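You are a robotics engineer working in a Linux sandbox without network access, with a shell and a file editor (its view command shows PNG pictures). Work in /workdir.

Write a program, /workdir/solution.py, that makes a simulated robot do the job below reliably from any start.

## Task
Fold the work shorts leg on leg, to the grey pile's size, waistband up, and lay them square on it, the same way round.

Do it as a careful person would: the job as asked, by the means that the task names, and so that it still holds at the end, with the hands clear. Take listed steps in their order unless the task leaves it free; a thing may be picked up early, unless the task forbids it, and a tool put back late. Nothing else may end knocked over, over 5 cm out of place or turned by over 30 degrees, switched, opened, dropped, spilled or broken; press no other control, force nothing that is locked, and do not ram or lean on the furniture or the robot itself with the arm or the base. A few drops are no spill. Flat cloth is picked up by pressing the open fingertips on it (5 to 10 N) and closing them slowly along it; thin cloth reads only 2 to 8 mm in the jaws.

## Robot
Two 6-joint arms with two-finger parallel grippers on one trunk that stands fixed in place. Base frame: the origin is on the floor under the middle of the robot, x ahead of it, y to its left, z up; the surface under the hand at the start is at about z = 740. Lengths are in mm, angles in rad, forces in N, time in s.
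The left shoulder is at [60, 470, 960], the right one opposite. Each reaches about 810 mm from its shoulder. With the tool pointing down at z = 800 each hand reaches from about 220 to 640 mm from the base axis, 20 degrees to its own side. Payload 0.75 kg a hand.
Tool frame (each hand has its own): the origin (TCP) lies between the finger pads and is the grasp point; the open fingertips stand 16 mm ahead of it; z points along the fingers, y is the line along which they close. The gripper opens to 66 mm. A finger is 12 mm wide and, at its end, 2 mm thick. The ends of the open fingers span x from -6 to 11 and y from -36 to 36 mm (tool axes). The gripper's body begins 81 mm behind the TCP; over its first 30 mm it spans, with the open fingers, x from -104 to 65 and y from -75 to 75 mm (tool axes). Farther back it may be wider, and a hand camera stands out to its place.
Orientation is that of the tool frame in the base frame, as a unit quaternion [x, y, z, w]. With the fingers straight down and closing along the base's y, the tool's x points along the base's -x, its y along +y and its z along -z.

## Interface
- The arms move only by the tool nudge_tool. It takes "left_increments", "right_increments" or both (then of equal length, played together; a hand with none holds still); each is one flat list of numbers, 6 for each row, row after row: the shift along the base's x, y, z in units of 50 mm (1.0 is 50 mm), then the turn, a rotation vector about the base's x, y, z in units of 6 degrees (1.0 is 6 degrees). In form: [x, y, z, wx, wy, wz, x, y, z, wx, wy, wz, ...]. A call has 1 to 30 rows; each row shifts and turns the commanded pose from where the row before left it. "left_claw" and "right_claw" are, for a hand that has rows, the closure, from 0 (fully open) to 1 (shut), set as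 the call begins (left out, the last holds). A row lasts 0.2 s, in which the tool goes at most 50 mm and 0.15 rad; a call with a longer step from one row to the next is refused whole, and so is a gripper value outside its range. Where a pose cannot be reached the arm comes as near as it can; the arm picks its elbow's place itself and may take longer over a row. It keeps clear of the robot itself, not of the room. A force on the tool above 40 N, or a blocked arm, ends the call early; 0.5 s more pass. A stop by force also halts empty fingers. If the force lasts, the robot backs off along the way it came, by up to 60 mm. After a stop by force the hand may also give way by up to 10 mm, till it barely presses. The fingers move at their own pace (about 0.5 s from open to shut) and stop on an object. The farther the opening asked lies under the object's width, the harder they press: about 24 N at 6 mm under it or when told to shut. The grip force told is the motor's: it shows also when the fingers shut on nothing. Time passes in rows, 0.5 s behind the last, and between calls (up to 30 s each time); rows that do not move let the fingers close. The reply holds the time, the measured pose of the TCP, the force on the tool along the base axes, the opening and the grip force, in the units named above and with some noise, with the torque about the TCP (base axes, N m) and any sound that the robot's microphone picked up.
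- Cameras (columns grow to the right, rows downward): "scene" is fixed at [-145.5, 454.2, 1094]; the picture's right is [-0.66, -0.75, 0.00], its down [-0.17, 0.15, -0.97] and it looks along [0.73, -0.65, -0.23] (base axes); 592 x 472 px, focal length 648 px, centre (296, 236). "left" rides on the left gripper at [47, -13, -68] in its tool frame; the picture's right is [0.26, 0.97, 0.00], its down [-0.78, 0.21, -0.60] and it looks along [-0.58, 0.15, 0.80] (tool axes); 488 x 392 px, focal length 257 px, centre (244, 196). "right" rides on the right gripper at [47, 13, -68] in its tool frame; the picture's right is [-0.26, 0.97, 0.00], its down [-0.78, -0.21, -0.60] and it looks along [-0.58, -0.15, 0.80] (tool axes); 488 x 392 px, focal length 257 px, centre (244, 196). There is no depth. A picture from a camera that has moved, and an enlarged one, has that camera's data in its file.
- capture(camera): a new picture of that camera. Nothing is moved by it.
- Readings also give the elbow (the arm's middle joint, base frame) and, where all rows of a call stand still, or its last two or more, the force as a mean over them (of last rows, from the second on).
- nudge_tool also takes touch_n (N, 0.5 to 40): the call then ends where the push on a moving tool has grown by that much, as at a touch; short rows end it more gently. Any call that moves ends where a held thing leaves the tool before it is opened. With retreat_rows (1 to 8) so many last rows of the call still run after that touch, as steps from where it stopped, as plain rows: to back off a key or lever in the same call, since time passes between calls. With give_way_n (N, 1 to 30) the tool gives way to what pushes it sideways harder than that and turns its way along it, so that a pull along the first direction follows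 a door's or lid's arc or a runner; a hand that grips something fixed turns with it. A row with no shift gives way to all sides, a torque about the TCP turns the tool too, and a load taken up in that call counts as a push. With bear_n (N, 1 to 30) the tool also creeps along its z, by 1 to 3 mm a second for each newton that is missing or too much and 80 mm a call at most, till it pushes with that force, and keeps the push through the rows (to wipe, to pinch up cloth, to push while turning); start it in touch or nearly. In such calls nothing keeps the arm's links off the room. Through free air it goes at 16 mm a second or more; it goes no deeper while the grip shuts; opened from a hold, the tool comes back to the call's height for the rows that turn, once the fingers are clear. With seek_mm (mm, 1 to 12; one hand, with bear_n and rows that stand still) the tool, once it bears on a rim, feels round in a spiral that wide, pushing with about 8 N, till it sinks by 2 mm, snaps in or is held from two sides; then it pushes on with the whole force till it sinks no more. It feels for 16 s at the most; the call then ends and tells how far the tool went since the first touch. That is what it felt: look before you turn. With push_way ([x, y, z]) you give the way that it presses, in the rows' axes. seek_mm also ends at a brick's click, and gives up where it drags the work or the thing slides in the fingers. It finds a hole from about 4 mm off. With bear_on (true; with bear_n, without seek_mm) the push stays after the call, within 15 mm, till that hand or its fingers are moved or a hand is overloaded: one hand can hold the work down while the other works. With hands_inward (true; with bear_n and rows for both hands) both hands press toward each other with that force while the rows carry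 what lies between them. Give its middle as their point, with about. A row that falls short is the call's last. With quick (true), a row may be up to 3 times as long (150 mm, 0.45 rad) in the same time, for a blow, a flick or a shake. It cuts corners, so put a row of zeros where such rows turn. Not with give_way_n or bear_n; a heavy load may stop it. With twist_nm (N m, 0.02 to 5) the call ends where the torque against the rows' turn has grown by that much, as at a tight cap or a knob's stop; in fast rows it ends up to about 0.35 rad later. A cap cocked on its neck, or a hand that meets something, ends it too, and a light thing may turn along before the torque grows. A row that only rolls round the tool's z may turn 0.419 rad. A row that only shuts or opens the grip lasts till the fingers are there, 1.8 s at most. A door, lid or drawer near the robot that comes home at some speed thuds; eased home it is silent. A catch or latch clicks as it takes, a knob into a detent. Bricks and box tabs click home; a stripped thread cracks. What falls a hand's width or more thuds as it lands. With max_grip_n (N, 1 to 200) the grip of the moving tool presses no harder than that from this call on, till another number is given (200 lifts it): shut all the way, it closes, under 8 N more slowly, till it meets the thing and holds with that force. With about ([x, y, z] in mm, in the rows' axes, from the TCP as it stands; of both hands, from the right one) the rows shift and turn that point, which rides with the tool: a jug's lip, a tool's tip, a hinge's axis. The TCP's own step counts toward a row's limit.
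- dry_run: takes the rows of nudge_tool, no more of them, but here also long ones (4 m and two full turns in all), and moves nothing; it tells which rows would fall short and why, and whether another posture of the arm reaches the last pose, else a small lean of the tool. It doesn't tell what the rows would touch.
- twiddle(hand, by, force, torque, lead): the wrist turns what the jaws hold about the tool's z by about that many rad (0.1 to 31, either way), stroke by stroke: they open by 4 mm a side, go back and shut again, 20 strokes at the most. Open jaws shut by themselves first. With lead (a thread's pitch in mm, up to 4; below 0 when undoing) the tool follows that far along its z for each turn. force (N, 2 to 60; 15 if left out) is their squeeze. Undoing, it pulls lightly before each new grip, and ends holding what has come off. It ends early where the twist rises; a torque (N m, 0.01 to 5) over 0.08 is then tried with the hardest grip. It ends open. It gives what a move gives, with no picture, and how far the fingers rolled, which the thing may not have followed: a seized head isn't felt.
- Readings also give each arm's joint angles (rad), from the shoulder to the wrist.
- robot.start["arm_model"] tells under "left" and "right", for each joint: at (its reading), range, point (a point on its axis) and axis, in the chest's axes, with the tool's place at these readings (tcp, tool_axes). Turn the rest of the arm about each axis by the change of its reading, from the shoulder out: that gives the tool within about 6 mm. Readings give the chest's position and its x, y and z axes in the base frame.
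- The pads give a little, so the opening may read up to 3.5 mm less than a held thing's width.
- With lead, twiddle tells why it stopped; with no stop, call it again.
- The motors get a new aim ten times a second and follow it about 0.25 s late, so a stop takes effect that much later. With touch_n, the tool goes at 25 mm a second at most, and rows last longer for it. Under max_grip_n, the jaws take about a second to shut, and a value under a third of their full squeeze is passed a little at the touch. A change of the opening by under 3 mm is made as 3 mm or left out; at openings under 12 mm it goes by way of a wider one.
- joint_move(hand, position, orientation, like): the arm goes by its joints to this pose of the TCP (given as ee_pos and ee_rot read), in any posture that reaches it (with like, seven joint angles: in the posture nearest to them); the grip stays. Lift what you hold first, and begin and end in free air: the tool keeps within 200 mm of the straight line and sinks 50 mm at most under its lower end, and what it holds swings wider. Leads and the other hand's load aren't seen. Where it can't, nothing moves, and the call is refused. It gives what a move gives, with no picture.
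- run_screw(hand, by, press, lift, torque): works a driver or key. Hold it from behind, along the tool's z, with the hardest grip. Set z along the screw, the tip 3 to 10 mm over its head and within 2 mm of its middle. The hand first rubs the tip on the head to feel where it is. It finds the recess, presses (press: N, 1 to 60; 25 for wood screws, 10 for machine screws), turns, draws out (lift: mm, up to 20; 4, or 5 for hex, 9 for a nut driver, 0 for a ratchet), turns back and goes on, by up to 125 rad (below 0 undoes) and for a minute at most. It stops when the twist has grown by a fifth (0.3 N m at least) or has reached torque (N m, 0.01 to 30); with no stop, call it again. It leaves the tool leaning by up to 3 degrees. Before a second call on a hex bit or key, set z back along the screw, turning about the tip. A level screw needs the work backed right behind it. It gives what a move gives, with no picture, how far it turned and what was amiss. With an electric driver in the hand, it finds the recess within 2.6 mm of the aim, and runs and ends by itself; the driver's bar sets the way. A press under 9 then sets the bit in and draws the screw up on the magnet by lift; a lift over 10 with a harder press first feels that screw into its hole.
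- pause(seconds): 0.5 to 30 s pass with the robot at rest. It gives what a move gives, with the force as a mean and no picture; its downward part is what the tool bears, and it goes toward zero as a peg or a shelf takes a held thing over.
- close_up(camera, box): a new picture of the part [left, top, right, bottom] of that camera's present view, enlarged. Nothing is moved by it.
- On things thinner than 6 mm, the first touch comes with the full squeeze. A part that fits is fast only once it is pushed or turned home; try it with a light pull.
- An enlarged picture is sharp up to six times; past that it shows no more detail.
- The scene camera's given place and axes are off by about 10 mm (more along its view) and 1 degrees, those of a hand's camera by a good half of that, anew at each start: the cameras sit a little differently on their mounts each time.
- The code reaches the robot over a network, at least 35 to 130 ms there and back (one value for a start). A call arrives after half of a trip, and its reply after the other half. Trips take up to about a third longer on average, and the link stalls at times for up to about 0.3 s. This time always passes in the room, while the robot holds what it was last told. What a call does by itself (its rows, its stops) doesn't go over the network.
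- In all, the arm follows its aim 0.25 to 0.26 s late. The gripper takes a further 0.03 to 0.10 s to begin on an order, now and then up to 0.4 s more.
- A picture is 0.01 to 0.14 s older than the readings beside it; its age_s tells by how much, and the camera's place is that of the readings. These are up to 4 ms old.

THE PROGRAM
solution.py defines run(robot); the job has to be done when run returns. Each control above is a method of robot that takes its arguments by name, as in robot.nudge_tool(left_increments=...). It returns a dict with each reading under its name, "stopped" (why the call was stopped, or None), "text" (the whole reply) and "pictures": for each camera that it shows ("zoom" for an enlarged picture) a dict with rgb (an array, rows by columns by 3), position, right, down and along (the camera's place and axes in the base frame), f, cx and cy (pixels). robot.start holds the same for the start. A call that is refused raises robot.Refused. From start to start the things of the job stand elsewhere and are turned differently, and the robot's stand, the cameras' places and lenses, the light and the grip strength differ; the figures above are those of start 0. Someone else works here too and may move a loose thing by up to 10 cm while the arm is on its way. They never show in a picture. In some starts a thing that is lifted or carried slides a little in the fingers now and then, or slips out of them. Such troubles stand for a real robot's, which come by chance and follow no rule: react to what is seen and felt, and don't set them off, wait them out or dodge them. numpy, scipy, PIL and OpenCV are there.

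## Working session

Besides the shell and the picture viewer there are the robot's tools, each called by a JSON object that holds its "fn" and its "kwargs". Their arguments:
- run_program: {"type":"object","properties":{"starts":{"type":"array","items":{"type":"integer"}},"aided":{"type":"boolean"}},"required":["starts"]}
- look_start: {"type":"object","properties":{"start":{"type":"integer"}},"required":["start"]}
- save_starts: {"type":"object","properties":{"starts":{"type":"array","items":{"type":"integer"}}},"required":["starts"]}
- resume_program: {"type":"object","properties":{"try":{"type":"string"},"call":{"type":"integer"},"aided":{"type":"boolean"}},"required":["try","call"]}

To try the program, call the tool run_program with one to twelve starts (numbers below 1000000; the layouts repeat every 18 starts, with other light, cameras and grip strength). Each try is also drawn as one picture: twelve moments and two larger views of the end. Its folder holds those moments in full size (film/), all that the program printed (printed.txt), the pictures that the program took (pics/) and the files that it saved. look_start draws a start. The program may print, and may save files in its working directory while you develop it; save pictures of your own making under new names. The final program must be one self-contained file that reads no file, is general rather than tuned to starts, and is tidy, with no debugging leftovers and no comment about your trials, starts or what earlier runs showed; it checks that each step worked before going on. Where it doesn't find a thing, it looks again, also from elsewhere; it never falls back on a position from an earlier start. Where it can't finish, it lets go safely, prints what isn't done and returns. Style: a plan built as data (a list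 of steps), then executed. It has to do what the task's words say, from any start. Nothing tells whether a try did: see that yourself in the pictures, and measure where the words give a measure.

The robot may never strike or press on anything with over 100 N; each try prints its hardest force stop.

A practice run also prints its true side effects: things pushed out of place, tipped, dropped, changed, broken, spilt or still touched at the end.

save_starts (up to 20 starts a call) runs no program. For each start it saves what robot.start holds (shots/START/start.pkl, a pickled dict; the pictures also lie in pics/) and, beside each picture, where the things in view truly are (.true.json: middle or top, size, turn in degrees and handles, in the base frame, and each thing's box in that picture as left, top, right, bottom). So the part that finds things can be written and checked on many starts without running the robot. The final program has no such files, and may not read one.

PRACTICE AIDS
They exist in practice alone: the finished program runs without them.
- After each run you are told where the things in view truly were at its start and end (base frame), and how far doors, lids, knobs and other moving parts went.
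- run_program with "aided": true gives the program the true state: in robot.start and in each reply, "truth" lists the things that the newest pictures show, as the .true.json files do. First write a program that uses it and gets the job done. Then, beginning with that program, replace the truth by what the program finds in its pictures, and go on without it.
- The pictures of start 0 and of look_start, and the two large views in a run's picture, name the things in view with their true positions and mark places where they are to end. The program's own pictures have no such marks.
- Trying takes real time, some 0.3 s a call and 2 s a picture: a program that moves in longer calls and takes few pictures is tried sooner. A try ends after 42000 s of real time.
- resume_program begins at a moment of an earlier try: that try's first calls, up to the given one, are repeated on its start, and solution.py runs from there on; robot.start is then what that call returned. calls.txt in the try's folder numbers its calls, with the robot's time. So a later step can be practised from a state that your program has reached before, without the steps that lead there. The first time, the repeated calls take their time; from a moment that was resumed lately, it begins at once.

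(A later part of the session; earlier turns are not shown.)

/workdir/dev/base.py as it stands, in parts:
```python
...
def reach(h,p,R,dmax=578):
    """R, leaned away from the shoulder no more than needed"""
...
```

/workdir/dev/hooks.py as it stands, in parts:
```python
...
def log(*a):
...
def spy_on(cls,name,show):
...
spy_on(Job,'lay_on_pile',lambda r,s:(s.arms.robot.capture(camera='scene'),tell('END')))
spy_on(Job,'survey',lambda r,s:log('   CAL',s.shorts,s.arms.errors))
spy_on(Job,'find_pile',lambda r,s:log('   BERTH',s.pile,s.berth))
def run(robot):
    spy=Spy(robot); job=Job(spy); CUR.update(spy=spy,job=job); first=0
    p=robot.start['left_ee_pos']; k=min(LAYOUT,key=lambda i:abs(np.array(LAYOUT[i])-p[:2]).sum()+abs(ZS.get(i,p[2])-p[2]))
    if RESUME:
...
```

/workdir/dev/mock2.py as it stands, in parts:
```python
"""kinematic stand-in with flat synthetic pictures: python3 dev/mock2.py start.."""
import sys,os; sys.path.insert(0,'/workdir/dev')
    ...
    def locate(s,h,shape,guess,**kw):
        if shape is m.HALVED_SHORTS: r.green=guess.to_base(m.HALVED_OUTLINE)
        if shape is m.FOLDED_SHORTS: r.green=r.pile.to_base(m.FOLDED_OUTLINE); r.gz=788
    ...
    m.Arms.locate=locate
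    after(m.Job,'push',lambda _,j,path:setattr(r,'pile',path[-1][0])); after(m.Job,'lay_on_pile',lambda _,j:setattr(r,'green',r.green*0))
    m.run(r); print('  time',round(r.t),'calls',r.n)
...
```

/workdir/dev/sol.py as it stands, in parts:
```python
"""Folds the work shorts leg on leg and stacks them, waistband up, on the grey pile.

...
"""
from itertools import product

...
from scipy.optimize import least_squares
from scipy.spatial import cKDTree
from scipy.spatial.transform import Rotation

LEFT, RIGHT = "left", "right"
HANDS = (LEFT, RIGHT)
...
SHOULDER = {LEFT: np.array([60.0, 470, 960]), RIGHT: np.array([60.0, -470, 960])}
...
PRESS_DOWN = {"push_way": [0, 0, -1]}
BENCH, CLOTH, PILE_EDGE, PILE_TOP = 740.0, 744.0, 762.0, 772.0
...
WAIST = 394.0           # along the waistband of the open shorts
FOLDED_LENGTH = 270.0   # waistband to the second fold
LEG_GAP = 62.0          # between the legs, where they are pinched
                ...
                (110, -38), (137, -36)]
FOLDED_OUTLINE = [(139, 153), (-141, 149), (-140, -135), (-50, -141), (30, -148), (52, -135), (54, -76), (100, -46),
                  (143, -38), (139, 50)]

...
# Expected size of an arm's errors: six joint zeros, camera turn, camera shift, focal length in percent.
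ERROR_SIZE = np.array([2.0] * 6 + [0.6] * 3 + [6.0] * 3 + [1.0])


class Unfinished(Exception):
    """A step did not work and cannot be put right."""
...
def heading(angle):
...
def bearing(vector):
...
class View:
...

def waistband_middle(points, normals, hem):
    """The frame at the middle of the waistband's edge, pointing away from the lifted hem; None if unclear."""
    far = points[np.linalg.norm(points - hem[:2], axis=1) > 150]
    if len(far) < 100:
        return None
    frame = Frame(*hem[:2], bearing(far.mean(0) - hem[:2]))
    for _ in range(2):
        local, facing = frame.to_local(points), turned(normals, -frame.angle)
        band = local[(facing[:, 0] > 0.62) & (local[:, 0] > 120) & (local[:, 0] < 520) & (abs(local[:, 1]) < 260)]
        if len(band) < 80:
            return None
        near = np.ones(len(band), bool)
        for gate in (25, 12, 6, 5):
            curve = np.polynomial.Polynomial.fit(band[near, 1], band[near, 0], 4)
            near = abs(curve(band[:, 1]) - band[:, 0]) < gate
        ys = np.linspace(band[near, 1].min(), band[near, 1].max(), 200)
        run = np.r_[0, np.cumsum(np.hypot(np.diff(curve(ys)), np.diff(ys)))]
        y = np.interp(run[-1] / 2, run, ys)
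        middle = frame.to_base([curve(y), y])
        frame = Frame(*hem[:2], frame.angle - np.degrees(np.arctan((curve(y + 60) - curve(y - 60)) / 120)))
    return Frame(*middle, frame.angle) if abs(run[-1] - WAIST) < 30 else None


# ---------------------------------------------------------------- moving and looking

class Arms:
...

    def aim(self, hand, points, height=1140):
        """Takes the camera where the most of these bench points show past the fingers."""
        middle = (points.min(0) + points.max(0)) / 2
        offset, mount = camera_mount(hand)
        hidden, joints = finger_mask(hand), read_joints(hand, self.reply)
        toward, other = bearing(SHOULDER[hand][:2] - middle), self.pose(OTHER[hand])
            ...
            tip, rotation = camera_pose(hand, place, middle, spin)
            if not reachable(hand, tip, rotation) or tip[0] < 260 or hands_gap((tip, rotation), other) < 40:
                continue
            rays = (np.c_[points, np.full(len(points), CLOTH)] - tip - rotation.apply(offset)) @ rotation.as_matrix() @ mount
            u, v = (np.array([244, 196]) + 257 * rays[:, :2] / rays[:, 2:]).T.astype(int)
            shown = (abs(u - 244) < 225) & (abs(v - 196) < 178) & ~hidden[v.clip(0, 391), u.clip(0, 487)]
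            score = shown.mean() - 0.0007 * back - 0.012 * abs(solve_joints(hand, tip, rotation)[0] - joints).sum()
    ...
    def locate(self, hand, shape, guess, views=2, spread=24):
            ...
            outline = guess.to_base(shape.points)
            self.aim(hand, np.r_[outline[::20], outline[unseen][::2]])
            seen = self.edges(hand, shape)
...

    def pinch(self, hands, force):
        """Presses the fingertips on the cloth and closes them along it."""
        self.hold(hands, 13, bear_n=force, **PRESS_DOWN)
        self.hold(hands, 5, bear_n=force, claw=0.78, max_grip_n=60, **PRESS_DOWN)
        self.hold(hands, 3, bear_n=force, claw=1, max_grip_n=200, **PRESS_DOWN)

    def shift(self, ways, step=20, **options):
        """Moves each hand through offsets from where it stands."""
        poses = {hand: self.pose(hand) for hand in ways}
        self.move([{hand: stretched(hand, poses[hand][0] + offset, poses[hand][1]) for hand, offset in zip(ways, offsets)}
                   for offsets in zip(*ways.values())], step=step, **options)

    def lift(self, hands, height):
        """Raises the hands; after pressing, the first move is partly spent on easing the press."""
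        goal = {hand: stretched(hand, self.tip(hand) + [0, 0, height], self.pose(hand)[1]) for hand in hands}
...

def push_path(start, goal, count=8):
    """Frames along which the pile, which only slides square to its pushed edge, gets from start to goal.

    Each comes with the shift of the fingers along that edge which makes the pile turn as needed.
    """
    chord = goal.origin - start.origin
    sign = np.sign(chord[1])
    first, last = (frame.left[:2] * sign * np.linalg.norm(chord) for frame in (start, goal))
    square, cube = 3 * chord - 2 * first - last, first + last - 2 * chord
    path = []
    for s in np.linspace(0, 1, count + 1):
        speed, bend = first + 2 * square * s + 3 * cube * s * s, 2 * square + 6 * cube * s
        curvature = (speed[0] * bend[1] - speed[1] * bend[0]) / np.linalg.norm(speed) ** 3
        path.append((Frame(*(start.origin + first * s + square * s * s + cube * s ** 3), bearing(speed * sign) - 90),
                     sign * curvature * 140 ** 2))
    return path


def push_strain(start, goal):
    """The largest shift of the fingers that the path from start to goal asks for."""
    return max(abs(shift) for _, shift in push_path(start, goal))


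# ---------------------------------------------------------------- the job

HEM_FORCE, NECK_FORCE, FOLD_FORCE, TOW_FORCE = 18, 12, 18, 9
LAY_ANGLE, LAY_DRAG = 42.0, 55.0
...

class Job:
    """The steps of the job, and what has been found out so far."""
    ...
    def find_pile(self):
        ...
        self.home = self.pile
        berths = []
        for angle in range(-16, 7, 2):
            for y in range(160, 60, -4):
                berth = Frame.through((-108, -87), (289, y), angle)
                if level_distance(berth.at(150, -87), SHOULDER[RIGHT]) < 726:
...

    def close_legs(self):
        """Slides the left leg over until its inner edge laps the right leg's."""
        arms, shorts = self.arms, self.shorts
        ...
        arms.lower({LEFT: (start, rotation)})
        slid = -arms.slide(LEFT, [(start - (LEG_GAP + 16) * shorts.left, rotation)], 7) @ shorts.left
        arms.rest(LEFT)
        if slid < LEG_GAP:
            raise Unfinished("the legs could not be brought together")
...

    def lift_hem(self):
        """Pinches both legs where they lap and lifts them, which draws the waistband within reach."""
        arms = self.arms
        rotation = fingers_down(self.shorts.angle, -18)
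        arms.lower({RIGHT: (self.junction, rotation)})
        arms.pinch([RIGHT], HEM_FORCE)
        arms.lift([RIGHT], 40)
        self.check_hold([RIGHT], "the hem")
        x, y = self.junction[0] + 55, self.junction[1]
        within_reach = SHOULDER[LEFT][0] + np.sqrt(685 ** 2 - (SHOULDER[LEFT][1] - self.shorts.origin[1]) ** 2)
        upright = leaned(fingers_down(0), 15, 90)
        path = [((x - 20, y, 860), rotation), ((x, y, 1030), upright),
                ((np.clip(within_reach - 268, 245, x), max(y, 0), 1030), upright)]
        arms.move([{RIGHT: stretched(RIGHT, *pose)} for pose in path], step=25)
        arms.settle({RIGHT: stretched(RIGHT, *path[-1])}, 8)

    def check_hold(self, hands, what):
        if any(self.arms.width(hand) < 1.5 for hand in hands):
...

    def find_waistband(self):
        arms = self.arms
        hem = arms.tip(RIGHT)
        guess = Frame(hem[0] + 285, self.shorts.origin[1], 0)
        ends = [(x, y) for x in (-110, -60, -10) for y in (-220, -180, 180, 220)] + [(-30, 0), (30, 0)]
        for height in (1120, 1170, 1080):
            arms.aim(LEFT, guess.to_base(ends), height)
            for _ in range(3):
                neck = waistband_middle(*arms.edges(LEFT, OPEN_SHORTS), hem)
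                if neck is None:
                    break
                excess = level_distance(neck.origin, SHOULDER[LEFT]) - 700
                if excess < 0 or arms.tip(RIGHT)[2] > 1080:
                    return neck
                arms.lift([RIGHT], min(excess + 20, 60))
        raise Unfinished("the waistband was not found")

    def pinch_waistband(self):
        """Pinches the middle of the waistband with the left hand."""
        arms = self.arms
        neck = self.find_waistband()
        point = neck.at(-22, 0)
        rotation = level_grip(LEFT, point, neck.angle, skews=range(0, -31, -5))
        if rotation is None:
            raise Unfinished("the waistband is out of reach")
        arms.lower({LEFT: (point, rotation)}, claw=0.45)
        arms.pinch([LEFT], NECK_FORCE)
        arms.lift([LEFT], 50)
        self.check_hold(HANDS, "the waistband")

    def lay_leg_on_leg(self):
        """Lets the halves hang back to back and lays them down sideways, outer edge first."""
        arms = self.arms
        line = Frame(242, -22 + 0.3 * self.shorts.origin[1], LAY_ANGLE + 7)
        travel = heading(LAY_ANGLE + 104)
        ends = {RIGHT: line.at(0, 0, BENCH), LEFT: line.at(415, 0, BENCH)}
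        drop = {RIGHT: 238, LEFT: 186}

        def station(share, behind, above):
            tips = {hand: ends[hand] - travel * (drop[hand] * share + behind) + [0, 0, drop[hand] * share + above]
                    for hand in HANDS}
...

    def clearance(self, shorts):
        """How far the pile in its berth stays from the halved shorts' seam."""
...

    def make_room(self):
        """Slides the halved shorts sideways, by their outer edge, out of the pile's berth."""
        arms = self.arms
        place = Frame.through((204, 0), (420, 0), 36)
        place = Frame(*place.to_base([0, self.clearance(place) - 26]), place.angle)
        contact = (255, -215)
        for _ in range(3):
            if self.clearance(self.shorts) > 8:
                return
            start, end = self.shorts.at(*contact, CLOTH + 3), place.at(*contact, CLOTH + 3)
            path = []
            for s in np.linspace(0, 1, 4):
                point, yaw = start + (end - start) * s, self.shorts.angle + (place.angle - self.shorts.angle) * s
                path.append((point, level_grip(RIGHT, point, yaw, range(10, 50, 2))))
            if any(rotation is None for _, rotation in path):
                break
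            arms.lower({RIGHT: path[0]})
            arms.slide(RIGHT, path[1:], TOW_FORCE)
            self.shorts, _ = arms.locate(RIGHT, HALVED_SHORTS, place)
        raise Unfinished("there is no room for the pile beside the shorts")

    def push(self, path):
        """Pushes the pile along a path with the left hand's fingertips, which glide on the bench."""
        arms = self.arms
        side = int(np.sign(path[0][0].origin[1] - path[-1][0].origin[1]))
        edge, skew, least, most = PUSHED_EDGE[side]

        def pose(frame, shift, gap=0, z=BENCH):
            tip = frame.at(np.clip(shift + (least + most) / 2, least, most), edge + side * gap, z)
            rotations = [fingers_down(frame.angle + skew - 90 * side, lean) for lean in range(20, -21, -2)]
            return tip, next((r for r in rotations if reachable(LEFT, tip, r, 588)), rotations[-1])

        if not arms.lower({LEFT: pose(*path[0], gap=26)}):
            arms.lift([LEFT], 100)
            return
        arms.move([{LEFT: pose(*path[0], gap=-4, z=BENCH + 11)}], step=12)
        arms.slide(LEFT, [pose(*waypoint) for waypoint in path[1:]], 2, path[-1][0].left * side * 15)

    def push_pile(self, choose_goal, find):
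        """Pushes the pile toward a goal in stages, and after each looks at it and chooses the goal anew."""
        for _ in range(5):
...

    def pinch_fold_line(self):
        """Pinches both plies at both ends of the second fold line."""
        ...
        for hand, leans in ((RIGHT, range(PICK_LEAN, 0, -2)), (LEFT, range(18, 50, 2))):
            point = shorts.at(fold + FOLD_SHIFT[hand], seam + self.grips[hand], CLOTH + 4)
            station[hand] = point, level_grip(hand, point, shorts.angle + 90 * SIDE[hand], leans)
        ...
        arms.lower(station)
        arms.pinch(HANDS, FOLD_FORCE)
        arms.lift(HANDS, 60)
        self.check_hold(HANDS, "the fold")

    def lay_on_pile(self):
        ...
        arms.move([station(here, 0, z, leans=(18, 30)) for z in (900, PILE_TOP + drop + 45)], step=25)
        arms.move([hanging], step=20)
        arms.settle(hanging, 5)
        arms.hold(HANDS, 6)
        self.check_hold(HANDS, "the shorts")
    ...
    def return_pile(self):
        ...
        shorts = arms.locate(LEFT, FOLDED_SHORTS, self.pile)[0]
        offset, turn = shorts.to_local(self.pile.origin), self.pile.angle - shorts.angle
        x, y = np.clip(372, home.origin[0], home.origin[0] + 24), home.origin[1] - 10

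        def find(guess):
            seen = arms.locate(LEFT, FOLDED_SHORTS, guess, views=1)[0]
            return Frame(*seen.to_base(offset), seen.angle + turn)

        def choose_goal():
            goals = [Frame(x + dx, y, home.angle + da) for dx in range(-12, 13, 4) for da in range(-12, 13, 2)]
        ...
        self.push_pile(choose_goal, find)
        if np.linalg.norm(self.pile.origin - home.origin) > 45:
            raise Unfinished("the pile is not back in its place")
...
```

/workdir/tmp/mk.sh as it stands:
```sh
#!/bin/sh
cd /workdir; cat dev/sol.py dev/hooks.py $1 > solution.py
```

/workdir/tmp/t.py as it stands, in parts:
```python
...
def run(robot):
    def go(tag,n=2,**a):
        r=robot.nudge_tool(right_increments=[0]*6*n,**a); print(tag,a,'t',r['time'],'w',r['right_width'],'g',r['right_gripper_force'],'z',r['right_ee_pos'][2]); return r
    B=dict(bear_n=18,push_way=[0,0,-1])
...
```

View /workdir/tmp/m1.png

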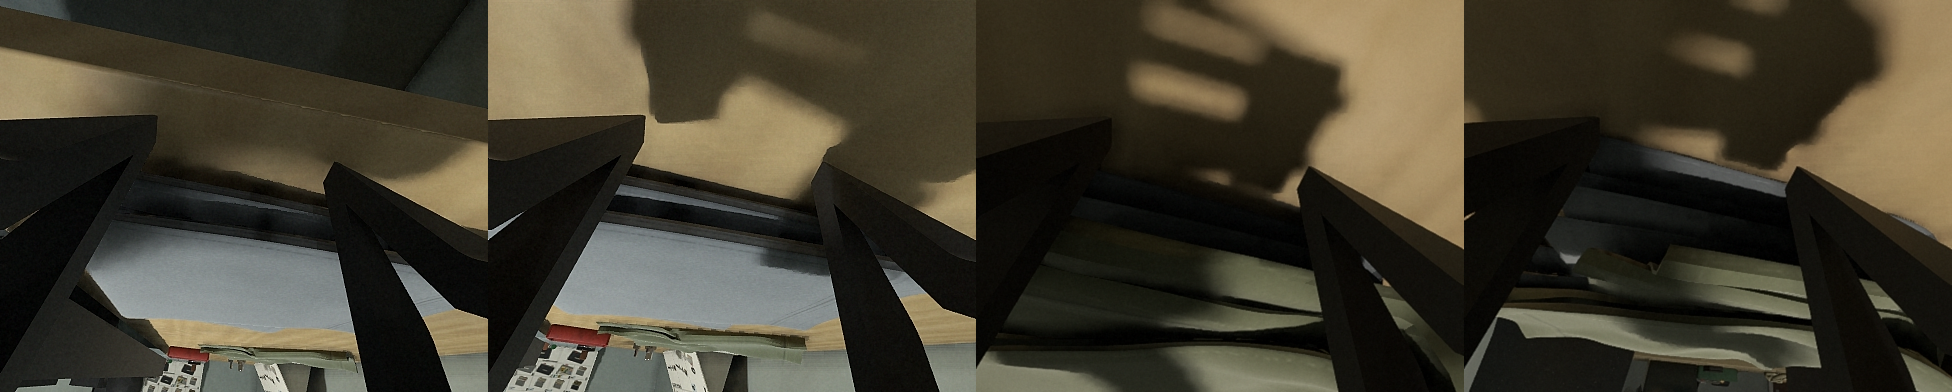

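```bash
cd /workdir
python3 - <<'P'
s=open('dev/sol.py').read()
def between(a,b,new):
    global s
    i=s.index(a); j=s.index(b,i); s=s[:i]+new+s[j:]
def rep(a,b):
    global s
    assert a in s,a; s=s.replace(a,b)
rep("from scipy.spatial import cKDTree\n","from scipy.sparse.csgraph import connected_components\nfrom scipy.spatial import cKDTree\n")
rep("FOLDED_LENGTH = 270.0   # waistband to the second fold","FOLDED_LENGTH = 260.0   # waistband to the second fold\nRIDGE = 407.0           # between the two grips on the middle line")
between("def waistband_middle(","# ---------------------------------------------------------------- moving",'''def waistband_middle(points, normals, hem):
    """The frame at the middle of the waistband's edge, pointing away from the lifted hem; None if unclear."""
    far = points[np.linalg.norm(points - hem[:2], axis=1) > 150]
    if len(far) < 100:
        return None
    frame = Frame(*hem[:2], bearing(far.mean(0) - hem[:2]))
    for _ in range(2):
        local, facing = frame.to_local(points), turned(normals, -frame.angle)
        band = local[(facing[:, 0] > 0.45) & (local[:, 0] > 100) & (local[:, 0] < 520) & (abs(local[:, 1]) < 260)]
        if len(band) < 80:
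            return None
        labels = connected_components(np.linalg.norm(band[:, None] - band, axis=2) < 10)[1]
        band = band[labels == np.bincount(labels).argmax()]
        band = band[np.argsort(band[:, 1])]
        if len(band) < 80:
            return None
        line = frame.to_base([band[0], *(part.mean(0) for part in np.array_split(band, 20)), band[-1]])
        run = np.r_[0, np.cumsum(np.linalg.norm(np.diff(line, axis=0), axis=1))]
        right, middle, left = np.transpose([np.interp(run[-1] / 2 + np.array([-90, 0, 90]), run, axis) for axis in line.T])
        frame = Frame(*hem[:2], bearing(left - right) - 90)
    return Frame(*middle, frame.angle) if abs(run[-1] - WAIST) < 30 else None


''')
rep('''    def aim(self, hand, points, height=1140):
        """Takes the camera where the most of these bench points show past the fingers."""''','''    def aim(self, hand, points, height=1140, elsewhere=False):
        """Takes the camera where the most of these bench points show past the fingers."""''')
rep('''hands_gap((tip, rotation), other) < 40:
                continue
''','''hands_gap((tip, rotation), other) < 40:
                continue
            if elsewhere and np.linalg.norm(tip - here) < 50:
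                continue
''')
rep("hidden, joints = finger_mask(hand), read_joints(hand, self.reply)","hidden, joints, here = finger_mask(hand), read_joints(hand, self.reply), self.tip(hand)")
rep("self.aim(hand, np.r_[outline[::20], outline[unseen][::2]])","self.aim(hand, np.r_[outline[::20], outline[unseen][::2]], elsewhere=count > 1)")
between("    def pinch(self, hands, force):","    def shift(self",'''    def pinch(self, hands, force):
        """Presses the fingertips on the cloth, closes them slowly along it and lifts it a little."""
        self.hold(hands, 13, bear_n=force, **PRESS_DOWN)
        self.hold(hands, 4, bear_n=force, claw=1, max_grip_n=19, **PRESS_DOWN)
        self.tighten(hands)
        self.lift(hands, 45)
        self.tighten(hands)

    def tighten(self, hands):
        """Shuts the jaws anew, since their force fades as the cloth between them gives."""
        for limit in (18, 200):
            self.hold(hands, 1, claw=1, max_grip_n=limit)

''')
between("def push_path(","# ---------------------------------------------------------------- the job",'''def push_path(start, goal, count=8):
    """The frames of the pushed edge along which the pile, sliding square to it, gets from start to goal.

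    Each comes with the offset along that edge at which the push has to act to turn the pile as needed.
    """
    chord = goal.origin - start.origin
    sign = int(np.sign(chord[1]))
    slant = PUSHED_EDGE[sign].slant
    first, last = (heading(frame.angle + slant + 90)[:2] * sign * np.linalg.norm(chord) for frame in (start, goal))
    square, cube = 3 * chord - 2 * first - last, first + last - 2 * chord
    frames, offsets = [], []
    for s in np.linspace(0, 1, count + 1):
        speed, bend = first + 2 * square * s + 3 * cube * s * s, 2 * square + 6 * cube * s
        frames.append(Frame(*(start.origin + first * s + square * s * s + cube * s ** 3), bearing(speed * sign) - 90))
        offsets.append(sign * (speed[0] * bend[1] - speed[1] * bend[0]) / np.linalg.norm(speed) ** 3 * 140 ** 2)
    return frames, np.array(offsets)


def push_strain(start, goal):
    """The largest offset of the push that the path from start to goal asks for."""
    return abs(push_path(start, goal)[1]).max()


''')
between("HEM_FORCE, NECK_FORCE","class Job:",'''HEM_FORCE, NECK_FORCE, FOLD_FORCE, TOW_FORCE = 18, 16, 18, 9
LAY_ANGLE, LAY_DRAG = 42.0, 55.0
SEAM_DEPTH, EDGE_DEPTH = 36.0, 40.0
LAY_ROLL, LAY_HEIGHT = 18.0, 18.0
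PICK_LEAN = 38
SEAM_AT, WAIST_AT = 153.0, 128.0
LAY_PATH = [(215, 20, 38), (152, 42, 44), (136, 4, 20), (80, 0, 5), (25, 0, 0)]


''')
rep("class Unfinished(Exception):",'''# The pile's edges, by the way along y that it is pushed: slant, distance from the middle, range for the fingers.
Edge = namedtuple("Edge", "slant distance least most")
PUSHED_EDGE = {-1: Edge(0, 161, -55, 45), 1: Edge(-4, 153, -45, 20)}


class Unfinished(Exception):''')
s=s.replace("[0.6] * 3 + [6.0] * 3 + [1.0])\n\n\n#","[0.6] * 3 + [6.0] * 3 + [1.0])\n#")
rep("from itertools import product","from collections import namedtuple\nfrom itertools import product")
rep("(LEG_GAP + 16) * shorts.left","(LEG_GAP + 8) * shorts.left")
rep("if slid < LEG_GAP:","if slid < LEG_GAP - 8:")
rep("Slides the left leg over until its inner edge laps the right leg's.","Slides the left leg over until its inner edge meets the right leg's.")
between("    def lift_hem(self):","    def check_hold(",'''    def lift_hem(self):
        """Pinches both legs where they meet and lifts them, which draws the waistband within reach."""
        arms = self.arms
        rotation = fingers_down(self.shorts.angle, -18)
        arms.lower({RIGHT: (self.junction, rotation)})
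        arms.pinch([RIGHT], HEM_FORCE)
        self.check_hold([RIGHT], "the hem")
        within_reach = SHOULDER[LEFT][0] + np.sqrt(690 ** 2 - (SHOULDER[LEFT][1] - self.shorts.origin[1]) ** 2)
        height = np.clip(980 + (555 - within_reach) / 1.17, 940, 1030)
        high = stretched(RIGHT, (235, max(self.junction[1], 20), height), leaned(fingers_down(0), 15, 90))
        arms.move([{RIGHT: (at_height(self.junction, 840), rotation)}, {RIGHT: high}], step=25)
        arms.settle({RIGHT: high}, 8)

''')
between("    def find_waistband(self):","    def clearance(",'''    def find_waistband(self):
        arms = self.arms
        hem = arms.tip(RIGHT)
        guess = Frame(hem[0] + 325, self.shorts.origin[1], 0)
        ends = [(x, y) for x in (-110, -60, -10) for y in (-220, -180, 180, 220)] + [(-30, 0), (30, 0)]
        for height in (1120, 1170, 1080, 1140):
            arms.aim(LEFT, guess.to_base(ends), height, elsewhere=True)
            for _ in range(3):
                neck = waistband_middle(*arms.edges(LEFT, OPEN_SHORTS), hem)
                if neck is None:
                    break
                excess = level_distance(neck.origin, SHOULDER[LEFT]) - 706
                if excess < 0 or arms.tip(RIGHT)[2] > 1060:
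                    return neck
                arms.lift([RIGHT], min(excess + 20, 60))
        raise Unfinished("the waistband was not found")

    def pinch_waistband(self):
        """Pinches the front and the back of the waistband in their middle with the left hand."""
        arms = self.arms
        for claw, depth in ((0.25, 30), (0.0, 36), (0.0, 42)):
            neck = self.find_waistband()
            point = neck.at(-depth, 0)
            rotation = level_grip(LEFT, point, neck.angle, skews=range(0, -31, -5))
            if rotation is None:
                raise Unfinished("the waistband is out of reach")
            arms.shift({RIGHT: [np.array([25, 0, -25])]})
            arms.lower({LEFT: (point, rotation)}, claw=claw)
            arms.pinch([LEFT], NECK_FORCE)
            self.check_hold([RIGHT], "the hem")
            if arms.width(LEFT) > 3.1:
                return
            arms.move([{LEFT: (point + [0, 0, 8], rotation)}], step=15)
            arms.hold([LEFT], 2, claw=0)
            arms.lift([LEFT], 100)
            arms.shift({RIGHT: [np.array([-25, 0, 25])]})
        raise Unfinished("the waistband could not be pinched")

    def lay_leg_on_leg(self):
        """Lets the halves hang back to back and lays them down sideways, outer edge first."""
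        arms = self.arms
        pile = self.pile.to_base(PILE.points)
        for angle in LAY_ANGLE - np.arange(5):
            line = Frame(249, -22 + 0.3 * self.shorts.origin[1], angle + 7)
            if np.linalg.norm(pile - line.to_base([RIDGE, 0]), axis=1).min() > 55:
                break
        travel = heading(angle + 104)
        ends = {RIGHT: line.at(0, 0, BENCH), LEFT: line.at(RIDGE, 0, BENCH)}
        drop = {RIGHT: 238, LEFT: 180}

        def station(share, behind, above):
            tips = {hand: ends[hand] - travel * (drop[hand] * share + behind) + [0, 0, drop[hand] * share + above]
                    for hand in HANDS}
            return {RIGHT: stretched(RIGHT, tips[RIGHT], fingers_down(line.angle, -15 * (1 - share))),
                    LEFT: stretched(LEFT, tips[LEFT], leaned(fingers_down(line.angle - 10), 30, bearing(-travel)))}

        neck, hanging = arms.tip(LEFT), station(1, LAY_DRAG, 70)
        raised = {LEFT: stretched(LEFT, at_height(neck, 980), fingers_down(8)),
                  RIGHT: stretched(RIGHT, (260, neck[1] - 130, 1030), fingers_down(20))}
        waist_high = {hand: stretched(hand, hanging[hand][0] + offset, hanging[hand][1])
                      for hand, offset in ((LEFT, [0, 0, 135] - 30 * line.ahead), (RIGHT, [0, 0, -20] - 20 * line.ahead))}
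        arms.move([raised, waist_high], step=22, wait=3)
        arms.tighten(HANDS)
        arms.move([hanging], step=22)
        arms.settle(hanging, 8)
        arms.hold(HANDS, 4)
        self.check_hold(HANDS, "the shorts")
        arms.move([station(1, LAY_DRAG - 10, 25), station(0.88, 0, 5), station(0.45, 0, 10), station(0.1, 0, 16)], step=16)
        arms.move([station(0, 0, 14)], step=12)
        arms.hold(HANDS, 2, claw=0.6)
        arms.shift({RIGHT: [heading(angle + 62) * 28], LEFT: [travel * 22 + [0, 0, 26]]}, step=15)
        arms.shift({RIGHT: [np.array([10, 10, 120])], LEFT: [np.array([0, 0, 100])]})
        arms.hold(HANDS, 1, claw=0)
        arms.rest(LEFT)
        self.shorts, _ = arms.locate(RIGHT, HALVED_SHORTS, Frame.through((40, -70), line.origin, angle))

''')
between("    def make_room(self):","    def pinch_fold_line(",'''    def make_room(self):
        """Slides the halved shorts sideways, by their outer edge, out of the pile's berth."""
        arms = self.arms
        place = Frame.through((204, 0), (420, 0), 36)
        place = Frame(*place.to_base([0, self.clearance(place) - 30]), place.angle)

        def turn_missed(contact):
            way = turned(place.to_base(contact) - self.shorts.to_base(contact), -self.shorts.angle)
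            arm = np.subtract(contact, (215, -135))
            turn = np.degrees((arm[0] * way[1] - arm[1] * way[0]) / (140 ** 2 + arm @ arm))
            return abs(self.shorts.angle + turn - place.angle)

        for _ in range(3):
            contact = min(((x, -215) for x in range(100, 301, 5)), key=turn_missed)
            start, end = self.shorts.at(*contact, CLOTH + 3), place.at(*contact, CLOTH + 3)
            path = []
            for s in np.linspace(0, 1, 4):
                point, yaw = start + (end - start) * s, self.shorts.angle + (place.angle - self.shorts.angle) * s
                path.append((point, level_grip(RIGHT, point, yaw, range(10, 50, 2))))
            if any(rotation is None for _, rotation in path):
                break
            arms.lower({RIGHT: path[0]})
            arms.slide(RIGHT, path[1:], TOW_FORCE)
            self.shorts, _ = arms.locate(RIGHT, HALVED_SHORTS, place)
            if self.clearance(self.shorts) > 8:
                return
        raise Unfinished("there is no room for the pile beside the shorts")

    def push(self, frames, offsets):
        """Pushes the pile through frames with the left hand's open fingertips, which glide on the bench."""
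        arms = self.arms
        way = int(np.sign(frames[-1].origin[1] - frames[0].origin[1]))
        edge = PUSHED_EDGE[way]
        along = np.clip((offsets.min() + offsets.max()) / 2 - 5, edge.least, edge.most)

        def pose(frame, gap=0):
            tip = frame.at(along, -way * (edge.distance + gap), BENCH)
            rotations = [fingers_down(frame.angle + 90 * way, lean) for lean in range(20, -21, -2)]
            return tip, next((r for r in rotations if reachable(LEFT, tip, r, 588)), rotations[-1])

        if arms.lower({LEFT: pose(frames[0], gap=22)}):
            arms.slide(LEFT, [pose(frame) for frame in frames], 2, frames[-1].left * -way * 15)
        else:
            arms.lift([LEFT], 100)

    def push_pile(self, goals, find):
        """Pushes the pile in stages toward the best of some goals, each of which has a cost, and looks after each."""
        way = np.sign(goals[0][0].origin[1] - self.pile.origin[1])
        for _ in range(5):
            goal = min(goals, key=lambda goal: goal[1] + max(25, push_strain(self.pile, goal[0])))[0]
            distance = way * self.pile.to_local(goal.origin)[1]
            if distance < 16:
                break
            frames, offsets = push_path(self.pile, goal)
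            count = 5 if distance > 220 or distance > 90 and np.ptp(offsets) > 56 else 9
            self.push(frames[:count], offsets[:count])
            self.pile = find(frames[count - 1])

    def fetch_pile(self):
        """Slides the pile to its berth."""
        arms, berth = self.arms, self.berth
        arms.rest(RIGHT)
        self.home = self.pile = arms.locate(LEFT, PILE, self.pile)[0]
        goals = [(Frame.through(BERTH_CORNER, berth.to_base(BERTH_CORNER) + [dx, 0], berth.angle + turn),
                  1.5 * abs(dx) + 2.5 * abs(turn)) for dx in range(-20, 21, 4) for turn in range(-12, 13, 2)]
        self.push_pile(goals, lambda guess: arms.locate(LEFT, PILE, guess, views=1)[0])
        if np.linalg.norm(self.pile.origin - berth.origin) > 45:
            raise Unfinished("the pile did not reach the middle of the bench")

''')
rep("berth = Frame.through((-108, -87), (289, y), angle)","berth = Frame.through(BERTH_CORNER, (289, y), angle)")
rep("PICK_LEAN = 38\n","PICK_LEAN = 38\nBERTH_CORNER = (-108, -87)\n")
rep("fold + FOLD_SHIFT[hand]","fold")
rep('''        arms.pinch(HANDS, FOLD_FORCE)
        arms.lift(HANDS, 60)
''','''        arms.pinch(HANDS, FOLD_FORCE)
''')
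rep('''        arms.move([hanging], step=20)
        arms.settle(hanging, 5)
''','''        arms.tighten(HANDS)
        arms.move([hanging], step=20)
        arms.settle(hanging, 5)
''')
between("        def choose_goal():","        if np.linalg.norm(self.pile.origin - home.origin)",'''        self.push_pile([(Frame(x + dx, y, home.angle + turn), 1.5 * abs(dx) + 1.2 * abs(turn))
                        for dx in range(-24, 25, 4) for turn in range(-18, 19, 2)], find)
''')
rep("np.clip(372, home.origin[0], home.origin[0] + 24), home.origin[1] - 10","np.clip(362, home.origin[0], home.origin[0] + 20), home.origin[1] - 4")
rep("offset, turn = shorts.to_local(self.pile.origin), self.pile.angle - shorts.angle","offset, twist = shorts.to_local(self.pile.origin), self.pile.angle - shorts.angle")
rep("seen.angle + turn)","seen.angle + twist)")
rep("[(139, 153), (-141, 149), (-140, -135), (-50, -141), (30, -148), (52, -135), (54, -76), (100, -46),\n                  (143, -38), (139, 50)]","[(131, 153), (-139, 149), (-138, -133), (-50, -141), (50, -148), (72, -135), (72, -60), (95, -46),\n                  (135, -38), (131, 50)]")
open('dev/sol.py','w').write(s)
m=open('dev/mock2.py').read()
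m=m.replace("d*272","d*(323-1.17*(hem[2]-980))").replace("lambda _,j,path:setattr(r,'pile',path[-1][0])","lambda _,j,fr,of:setattr(r,'pile',m.Frame(*fr[-1].origin,fr[-1].angle+4*(fr[-1].origin[1]>fr[0].origin[1])))")
open('dev/mock2.py','w').write(m)
h=open('dev/hooks.py').read()
h=h.replace("spy_on(Job,'survey'","spy_on(Job,'push',lambda r,s,fr,of:log('   PUSH',fr[0],fr[-1],of.round()))\nspy_on(Job,'survey'")
open('dev/hooks.py','w').write(h)
P
tmp/mk.sh; timeout 570 python3 dev/mock2.py 7 6 4 2 2>&1 | grep -v " table"; grep -E "PUSH|HOME" tmp/log.txt
python3 - <<'P'
import sys; sys.path.insert(0,'/workdir/tmp')
from pv import *
for d in sorted(glob.glob('runs/032_*')+glob.glob('runs/029_*')):
  for c in [c for c in caps(d) if c['step']=='pinch_waistband' and c['cam']=='left' and c['left_ee_pos'][2]>900]:
    v=View('left',load(c['file']),c); n=waistband_middle(*v.edge(v.border(OPEN_SHORTS),CLOTH,np.array(c['errors']['left'])),np.array(c['right_ee_pos'])); t=T(c,'work shorts')
    print(d[-11:],None if n is None else ((n.origin-t[0]['neck'][:2]).round().tolist(),round(n.angle)),end='; ')
P
```

```text
start 7
  call 61: hands near 20 [478.5 -13.7 888.2] [ 260.1  -56.3 1023.5]
FAIL take the second fold line the fold line is out of reach
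  time 203 calls 124
   BERTH (415,435,6.0) (408,175,-8.0)
FAIL the fold line is out of reach
start 6
FAIL take the second fold line the fold line is out of reach
  time 209 calls 126
   BERTH (335,609,2.1) (397,155,0.0)
FAIL the fold line is out of reach
start 4
FAIL take the second fold line the fold line is out of reach
  time 191 calls 117
   BERTH (501,531,0.0) (417,202,-16.0)
FAIL the fold line is out of reach
start 2
Traceback (most recent call last):
  File "/workdir/dev/mock2.py", line 34, in <module>
    print('start',k); r=M2(int(k),m)
                        ~~^^^^^^^^^^
  File "/workdir/dev/mock2.py", line 8, in __init__
    P=base.PILE[k]; s.pile=m.Frame(P[0],P[1],P[2]+90); s.green=m.Frame(o[0],o[1],0).to_base(m.OPEN_OUTLINE)
      ~~~~~~~~~^^^
KeyError: 2
029_start19 ([-2.0, 1.0], -5); 029_start21 ([-4.0, -3.0], -2); 029_start22 ([3.0, -3.0], -2); 029_start24 ([0.0, 11.0], 13); 029_start25 ([2.0, -3.0], -11); 029_start25 ([2.0, -2.0], -9); 029_start28 ([-2.0, -1.0], -10); 032_start20 ([-3.0, -20.0], -4); 032_start20 ([-4.0, -13.0], -1); 032_start20 None; 032_start23 ([-5.0, -1.0], -10); 032_start24 ([1.0, 10.0], 10); 032_start25 ([1.0, -3.0], -10); 032_start26 ([5.0, -5.0], -4); 032_start26 ([5.0, -4.0], -7); 032_start27 ([-0.0, -2.0], -16); 032_start28 ([-3.0, -1.0], -9); 032_start29 ([-0.0, -2.0], -6); 032_start30 ([1.0, -4.0], -20); 032_start31 ([2.0, -10.0], -7); 032_start34 ([-5.0, -5.0], -27); 032_start34 ([-5.0, -5.0], -22); 032_start34 ([-4.0, -5.0], -26); 032_start35 ([-3.0, -13.0], -17); grep: tmp/log.txt: No such file or directory
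```

```bash
cd /workdir && for s in 19 21 22 24 28; do awk '/STEP 8/,/STEP 9/' runs/029_start$s/log.txt | grep -E "settled|LOCATED" | cut -c1-170; done; python3 - <<'P'
import sys; sys.path.insert(0,'/workdir/tmp')
from pv import *
for s in (19,21,22,24,28):
    for c in caps('runs/029_start%d'%s):
        if c['step']=='pinch_fold_line' and c['right_ee_pos'][2]<800 and c['cam']=='right':
            z=Rotation.from_quat(c['right_ee_rot']).apply([0,0,1]); print(s,'lean',np.degrees(np.arccos(-z[2])).round(),bearing(z).round())
P
```

```text
   LOCATED green (286,-109,30.0) guess (285,-113,30.8)
   settled r want [ 563.1 -229.3  760. ] err [0.2 0.7 0.4] [-0.   0.2  0. ] l want [463.3 -56.8 760. ] err [ 0.4  0.5 -0.4] [0.1 0.1 0. ]
   LOCATED green (285,-107,29.4) guess (285,-109,29.6)
   settled r want [ 564.6 -234.7  760. ] err [-0.9 -0.4 -1.2] [-0.1  0.  -0.1] l want [463.  -54.2 760. ] err [ 1.  -0.4  0.1] [-0.2 -0.2 -0.1]
   LOCATED green (254,-72,30.3) guess (254,-73,30.9)
   settled r want [ 534.2 -193.5  760. ] err [-1.9 -0.1 -1. ] [ 0.1 -0.1  0.2] l want [431.8 -17.9 760. ] err [0.9 0.9 0.8] [ 0.1 -0.3 -0.2]
   LOCATED green (292,-81,25.6) guess (291,-82,25.7)
   settled r want [ 555.8 -242.1  760. ] err [-0.4  0.3 -0.2] [ 0.2 -0.1  0.1] l want [463.2 -48.8 760. ] err [ 0.5  0.2 -0.5] [-0.4  0.1 -0.3]
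   LOCATED green (273,-173,37.6) guess (272,-173,37.7)
   settled r want [ 583.2 -233.8  760. ] err [ 0.8  0.4 -0.8] [ 0.   0.1 -0.2] l want [461.1 -75.3 760. ] err [ 1.1 -1.2  0.4] [-0.1 -0.   0.1]
19 lean 34.0 118.0
21 lean 37.0 114.0
22 lean 39.0 120.0
24 lean 37.0 120.0
28 lean 10.0 126.0
```

```bash
cd /workdir && awk '/STEP 6/,0' runs/029_start25/log.txt | grep -E "settled|LOCATED|bear|FAIL" | cut -c1-130;  for s in 19 21 22 24 28; do awk '/STEP 6/,/STEP 7/' runs/029_start$s/log.txt | grep -E "bear|LOCATED" | cut -c1-62 | tr '\n' ' '; echo; done
```

```text
   settled r want [516.3  -6.5 759. ] err [ 1.6  0.3 -1. ] [ 0.4 -0.3 -0.2]
#81 t=120 n bear_n=9 r [520.5  -3.  746.5] F=[-4. -4. 10.] w=65.5 g=0.1 
#82 t=124 n bear_n=9 r [ 585.4 -133.4  744.9] F=[-7. -0. 10.] w=65.9 g=0.2 
#83 t=126 n bear_n=9 r [ 595.1 -152.6  744.8] F=[-6.  1. 10.] w=65.9 g=0.3 
   LOCATED green (267,-57,25.0) guess (263,-131,36.0)
   settled r want [ 588.7 -144.5  759. ] err [ 0.4 -1.8  0.4] [ 0.  -0.2  0.1]
#93 t=140 n bear_n=9 r [ 592.7 -143.3  746.6] F=[-5. -3. 10.] w=65.9 g=0.0 
#94 t=142 n bear_n=9 r [ 593.2 -143.9  745.3] F=[ 2.  4. 10.] w=65.9 g=0.4 
#95 t=143 n bear_n=9 r [ 591.9 -150.2  745.6] F=[-5. -0.  8.] w=65.9 g=0.5 
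   LOCATED green (267,-58,24.9) guess (263,-131,36.0)
   settled r want [ 589.1 -146.2  759. ] err [-0.2  1.4 -1.2] [-0.   0.   0.1]
#107 t=159 n bear_n=9 r [ 592.2 -141.6  746.4] F=[-6. -5. 12.] w=65.5 g=0.1 
#108 t=161 n bear_n=9 r [ 591.6 -144.7  746. ] F=[-3.  0.  8.] w=65.9 g=0.1 
#109 t=162 n bear_n=9 r [ 592.1 -148.4  745.2] F=[1. 3. 8.] w=65.9 g=0.5 
   LOCATED green (268,-59,24.9) guess (263,-131,36.0)
FAIL there is no room for the pile beside the shorts
#76 t=108 n bear_n=9 r [516.2  22.2 747.9] F=[-5. -6.  9.] w=6 #77 t=114 n bear_n=9 r [ 601.6 -149.   747. ] F=[ 3.  7. 11.]  #78 t=115 n bear_n=9 r [ 612.4 -175.7  747. ] F=[ 4.  7. 10.]     LOCATED green (285,-113,30.8) guess (278,-152,36.0) 
#78 t=111 n bear_n=9 r [519.5  44.8 749.5] F=[-6. -7. 10.] w=6 #79 t=116 n bear_n=9 r [ 599.7 -147.1  745.9] F=[-2.  4. 11.]  #80 t=117 n bear_n=9 r [ 611.7 -180.1  745.7] F=[-6.  2.  9.]     LOCATED green (285,-109,29.6) guess (278,-152,36.0) 
#81 t=118 n bear_n=9 r [514.1  39.  749. ] F=[-5. -5. 10.] w=6 #82 t=123 n bear_n=9 r [ 577.2 -124.   745.9] F=[-6. -0.  8.]  #83 t=124 n bear_n=9 r [ 583.9 -135.5  745.8] F=[-3.  3.  9.]     LOCATED green (254,-73,30.9) guess (253,-117,36.0) 
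#80 t=117 n bear_n=9 r [512.3  45.1 750.8] F=[-5. -6. 10.] w=6 #81 t=122 n bear_n=9 r [ 599.9 -146.8  750.2] F=[-1.  4. 12.]  #82 t=123 n bear_n=9 r [ 612.1 -175.5  750.1] F=[ 2.  6. 10.]     LOCATED green (291,-82,25.7) guess (278,-152,36.0) 
#79 t=113 n bear_n=9 r [509.7  24.3 746.5] F=[-4. -4.  9.] w=6 #80 t=118 n bear_n=9 r [ 600.1 -149.8  744. ] F=[ 1.  5. 10.]  #81 t=120 n bear_n=9 r [ 612.3 -178.1  744.1] F=[-4.  2. 11.]     LOCATED green (272,-173,37.7) guess (278,-152,36.0) 
```

```bash
cd /workdir && cat > tmp/ed.py <<'P'
s=open('/workdir/dev/sol.py').read()
def between(a,b,new):
    global s
    i=s.index(a); j=s.index(b,i); s=s[:i]+new+s[j:]
def rep(a,b):
    global s
    assert a in s,a; s=s.replace(a,b)
def done(): open('/workdir/dev/sol.py','w').write(s)
P
python3 - <<'P'
exec(open('/workdir/tmp/ed.py').read())
between("        place = Frame.through((204, 0), (420, 0), 36)","        for _ in range(3):\n            contact",'''        places = (Frame.through((190, -243), SHOULDER[RIGHT] + 552 * heading(angle), PARK_ANGLE)
                  for angle in np.arange(36, 0, -0.5))
        place = next(place for place in places if self.clearance(place) > 26)

        def turn_missed(contact):
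            middle = (self.shorts.angle + place.angle) / 2
            way = turned(place.to_base(contact) - self.shorts.to_base(contact), -middle)
            arm = np.subtract(contact, (228, -142))
            turn = np.degrees((arm[0] * way[1] - arm[1] * way[0]) / (165 ** 2 + arm @ arm))
            return abs(self.shorts.angle + turn - place.angle)

''')
rep("LAY_ANGLE, LAY_DRAG = 42.0, 55.0","LAY_ANGLE, LAY_DRAG, PARK_ANGLE = 42.0, 55.0, 30.0")
rep("(260, neck[1] - 130, 1030)","(260, neck[1] - 170, 1045)")
done()
m=open('/workdir/dev/mock2.py').read()
m=m.replace("r.green=guess.to_base(m.HALVED_OUTLINE)","r.green=guess.to_base(np.minimum(m.HALVED_OUTLINE,[452,0]))")
open('/workdir/dev/mock2.py','w').write(m)
P
tmp/mk.sh; timeout 570 python3 dev/mock2.py 7 6 4 2>&1 | grep -v " table"; grep -E "PUSH|HOME|LOCATED" tmp/log.txt
```

```text
start 7
  call 151: right platform [269.9  97.2 806.3]
  time 291 calls 178
   BERTH (415,435,6.0) (408,175,-8.0)
start 6
  time 313 calls 189
   BERTH (335,609,2.1) (397,155,0.0)
start 4
  call 144: right platform [273.1 146.1 809.1]
  time 279 calls 171
   BERTH (501,531,0.0) (417,202,-16.0)
   LOCATED grey (501,531,0.0) guess (444,540,0.0)
   LOCATED green (173,19,42.1) guess (172,18,42.0)
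   LOCATED green (257,-87,30.0) guess (257,-87,30.0)
   LOCATED grey (501,531,0.1) guess (501,531,0.0)
   PUSH (501,531,0.1) (480,353,-13.0) [28. 27. 25. 24. 23.]
   LOCATED grey (481,353,-13.1) guess (480,353,-13.0)
   PUSH (481,353,-13.1) (423,184,-24.0) [25. 24. 23. 22. 21. 20. 19. 18. 17.]
   LOCATED grey (424,183,-24.2) guess (423,184,-24.0)
   LOCATED green (257,-87,30.2) guess (257,-87,30.0)
   LOCATED green (424,183,-24.0) guess (424,183,-24.2)
   PUSH (424,183,-28.2) (485,350,-12.6) [33. 31. 30. 29. 28.]
   LOCATED green (485,350,-8.5) guess (485,350,-12.6)
   PUSH (484,350,-12.7) (505,527,-1.9) [27. 26. 24. 22. 21. 19. 18. 16. 15.]
   LOCATED green (506,527,2.2) guess (505,527,-1.9)
HOME (501,531,0.1) (505,527,2.0)
```

```bash
cd /workdir && python3 - <<'P'
exec(open('/workdir/tmp/ed.py').read())
between("        berths = []\n","    def close_legs(",'''        self.berth = best_goal(self.pile, berths(0))

''')
rep("# ---------------------------------------------------------------- the job",'''def best_goal(pile, goals):
    """Of frames that each come with a cost, the one for which that and the strain of the push are least."""
    def cost(goal):
        strain = abs(push_path(pile, goal[0])[1]).max()
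        return goal[1] + 0.5 * strain + max(0, strain - 40)
    return min(goals, key=cost)[0]


def berths(angle):
    """Places where the right hand can load the pile, each with a cost that grows with its turn from `angle`."""
    places = []
    for turn, shift in product(range(-18, 11, 2), range(-12, 25, 4)):
        frames = (Frame.through((-108, -87), (296 + shift, y), turn) for y in range(160, 0, -4))
        berth = next(frame for frame in frames if level_distance(frame.at(140, -87), SHOULDER[RIGHT]) < 720)
        places.append((berth, 1.5 * abs(shift) + abs(turn - angle)))
    return places


def clearance(shorts, pile):
    """How far the pile stays from the halved shorts' seam."""
    return shorts.to_local(pile.to_base(PILE.points))[:, 1].min()


# ---------------------------------------------------------------- the job''')
between("def push_strain(","def best_goal(","")
between("    def clearance(self","    def make_room(","")
rep("self.clearance(place) > 26","clearance(place, self.berth) > 26")
rep("self.clearance(self.shorts) > 8","clearance(self.shorts, self.berth) > 8")
rep("goal = min(goals, key=lambda goal: goal[1] + max(25, push_strain(self.pile, goal[0])))[0]","goal = best_goal(self.pile, goals)")
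between("        goals = [(Frame.through(BERTH_CORNER","        self.push_pile(goals, lambda","        goals = [goal for goal in berths(berth.angle) if clearance(self.shorts, goal[0]) > 4]\n")
rep("BERTH_CORNER = (-108, -87)\n","")
rep("> 45:\n            raise Unfinished(\"the pile did not","> 60:\n            raise Unfinished(\"the pile did not")
done()
P
tmp/mk.sh; timeout 570 python3 dev/mock2.py 7 6 4 2>&1 | grep -v " table"; grep -E "PUSH|HOME" tmp/log.txt
```

```text
    self.berth = best_goal(self.pile, berths(0))
                                      ~~~~~~^^^
  File "/workdir/solution.py", line 668, in berths
    berth = next(frame for frame in frames if level_distance(frame.at(140, -87), SHOULDER[RIGHT]) < 720)
StopIteration

#25 t=40 n left_claw=0 l [ 316.8  558.9 1055.3] F=[0 0 8] w=66 g=0 r [ 329.7 -400.  1000.1] F=[0 0 8] w=66 g=0 
#26 t=43 j  l [ 330.  470. 1000.] F=[0 0 8] w=66 g=0 
#27 t=46 j  r [ 330. -400. 1000.] F=[0 0 8] w=66 g=0 
   TRUTH END [[235, -367, 746], [235, 267, 746], [715, 148, 747], [714, -245, 750]] neck [715.0, -50.0, 743.0] top 757.0 open 1.0 piles [(415.0, 436.0, 6.0), (408.0, 441.0, 4.0)]
   INPILE END corners [[-263, -780], [226, -709], [268, -318], [-197, -149]] own [[-263, -780], [-197, -149], [268, -318], [226, -709]] neck [248, -515] top 757.0
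HOME (415,435,6.0) (415,435,6.0)
    self.berth = best_goal(self.pile, berths(0))
                                      ~~~~~~^^^
  File "/workdir/solution.py", line 668, in berths
    berth = next(frame for frame in frames if level_distance(frame.at(140, -87), SHOULDER[RIGHT]) < 720)
StopIteration

#27 t=43 n left_claw=0 l [ 346.9  608.5 1043.5] F=[0 0 8] w=66 g=0 r [ 329.9 -399.6 1000.1] F=[0 0 8] w=66 g=0 
#28 t=46 j  l [ 330.  470. 1000.] F=[0 0 8] w=66 g=0 
#29 t=49 j  r [ 330. -400. 1000.] F=[0 0 8] w=66 g=0 
   TRUTH END [[185, -217, 746], [185, 417, 746], [665, 298, 747], [664, -95, 750]] neck [665.0, 100.0, 743.0] top 757.0 open 1.0 piles [(335.0, 610.0, 2.0), (329.0, 616.0, -1.0)]
   INPILE END corners [[-179, -821], [304, -716], [319, -323], [-157, -188]] own [[-179, -821], [-157, -188], [319, -323], [304, -716]] neck [312, -521] top 757.0
HOME (335,609,2.1) (335,609,2.1)
    self.berth = best_goal(self.pile, berths(0))
                                      ~~~~~~^^^
  File "/workdir/solution.py", line 668, in berths
    berth = next(frame for frame in frames if level_distance(frame.at(140, -87), SHOULDER[RIGHT]) < 720)
StopIteration

#27 t=43 n left_claw=0 l [ 507.9  522.3 1043.5] F=[0 0 8] w=66 g=0 r [ 330.  -399.8 1000.1] F=[0 0 8] w=66 g=0 
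#28 t=46 j  l [ 330.  470. 1000.] F=[0 0 8] w=66 g=0 
#29 t=49 j  r [ 330. -400. 1000.] F=[0 0 8] w=66 g=0 
   TRUTH END [[235, -267, 746], [235, 367, 746], [715, 248, 747], [714, -145, 750]] neck [715.0, 50.0, 743.0] top 757.0 open 1.0 piles [(501.0, 531.0, 0.0), (495.0, 536.0, -2.0)]
   INPILE END corners [[-266, -798], [213, -676], [214, -283], [-266, -164]] own [[-266, -798], [-266, -164], [214, -283], [213, -676]] neck [214, -481] top 757.0
HOME (501,531,0.0) (501,531,0.0)
start 7
CRASH find the pile
  time 46 calls 28
CRASH Traceback (most recent call last):
start 6
CRASH find the pile
  time 49 calls 30
CRASH Traceback (most recent call last):
start 4
CRASH find the pile
  time 49 calls 30
CRASH Traceback (most recent call last):
HOME (501,531,0.0) (501,531,0.0)
```

```bash
cd /workdir && python3 - <<'P'
exec(open('/workdir/tmp/ed.py').read())
between("        frames = (Frame.through((-108, -87), (296","    return places",'''        x = Frame.through((-108, -87), (294 + shift, 0), turn).origin[0]
        ahead, aside = turned((140, -87), turn) + [x, 0] - SHOULDER[RIGHT][:2]
        y = np.sqrt(720 ** 2 - ahead ** 2) - aside
        if y > 132:
            places.append((Frame(x, y, turn), 1.5 * abs(shift) + abs(turn - angle)))
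''')
done()
import sys; sys.path.insert(0,'/workdir/dev'); from sol import *
for b,c in berths(0):
    if abs(c-abs(b.angle))<1e-6 or b.angle in(0,6): print('(%.0f,%.0f,%.0f)'%(*b.origin,b.angle),end=' ')
P
tmp/mk.sh; timeout 570 python3 dev/mock2.py 7 6 4 2>&1 | grep -v " table"; grep -E "PUSH|HOME" tmp/log.txt
```

```text
(424,202,-18) (422,196,-16) (420,190,-14) (418,184,-12) (415,178,-10) (413,173,-8) (411,167,-6) (408,162,-4) (405,157,-2) (390,162,0) (394,159,0) (398,155,0) (402,152,0) (406,148,0) (410,145,0) (414,141,0) (418,137,0) (422,133,0) (399,147,2) (396,142,4) (380,148,6) (384,145,6) (388,142,6) (392,138,6) (396,134,6) (389,134,8) start 7
  time 276 calls 169
   BERTH (415,435,6.0) (411,167,-6.0)
start 6
  time 315 calls 189
   BERTH (335,609,2.1) (389,134,8.0)
start 4
  call 144: right platform [272.9 147.4 811.8]
  time 279 calls 171
   BERTH (501,531,0.0) (428,198,-18.0)
   PUSH (501,531,0.1) (478,363,-14.2) [39. 34. 29. 23. 18.]
   PUSH (478,362,-14.1) (428,198,-18.0) [18. 15. 13. 10.  8.  5.  3.  0. -2.]
   PUSH (427,198,-21.9) (477,360,-12.5) [20. 20. 19. 18. 18.]
   PUSH (477,359,-12.6) (501,527,-3.9) [17. 17. 17. 17. 17. 18. 18. 18. 18.]
HOME (501,531,0.1) (502,527,0.1)
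```

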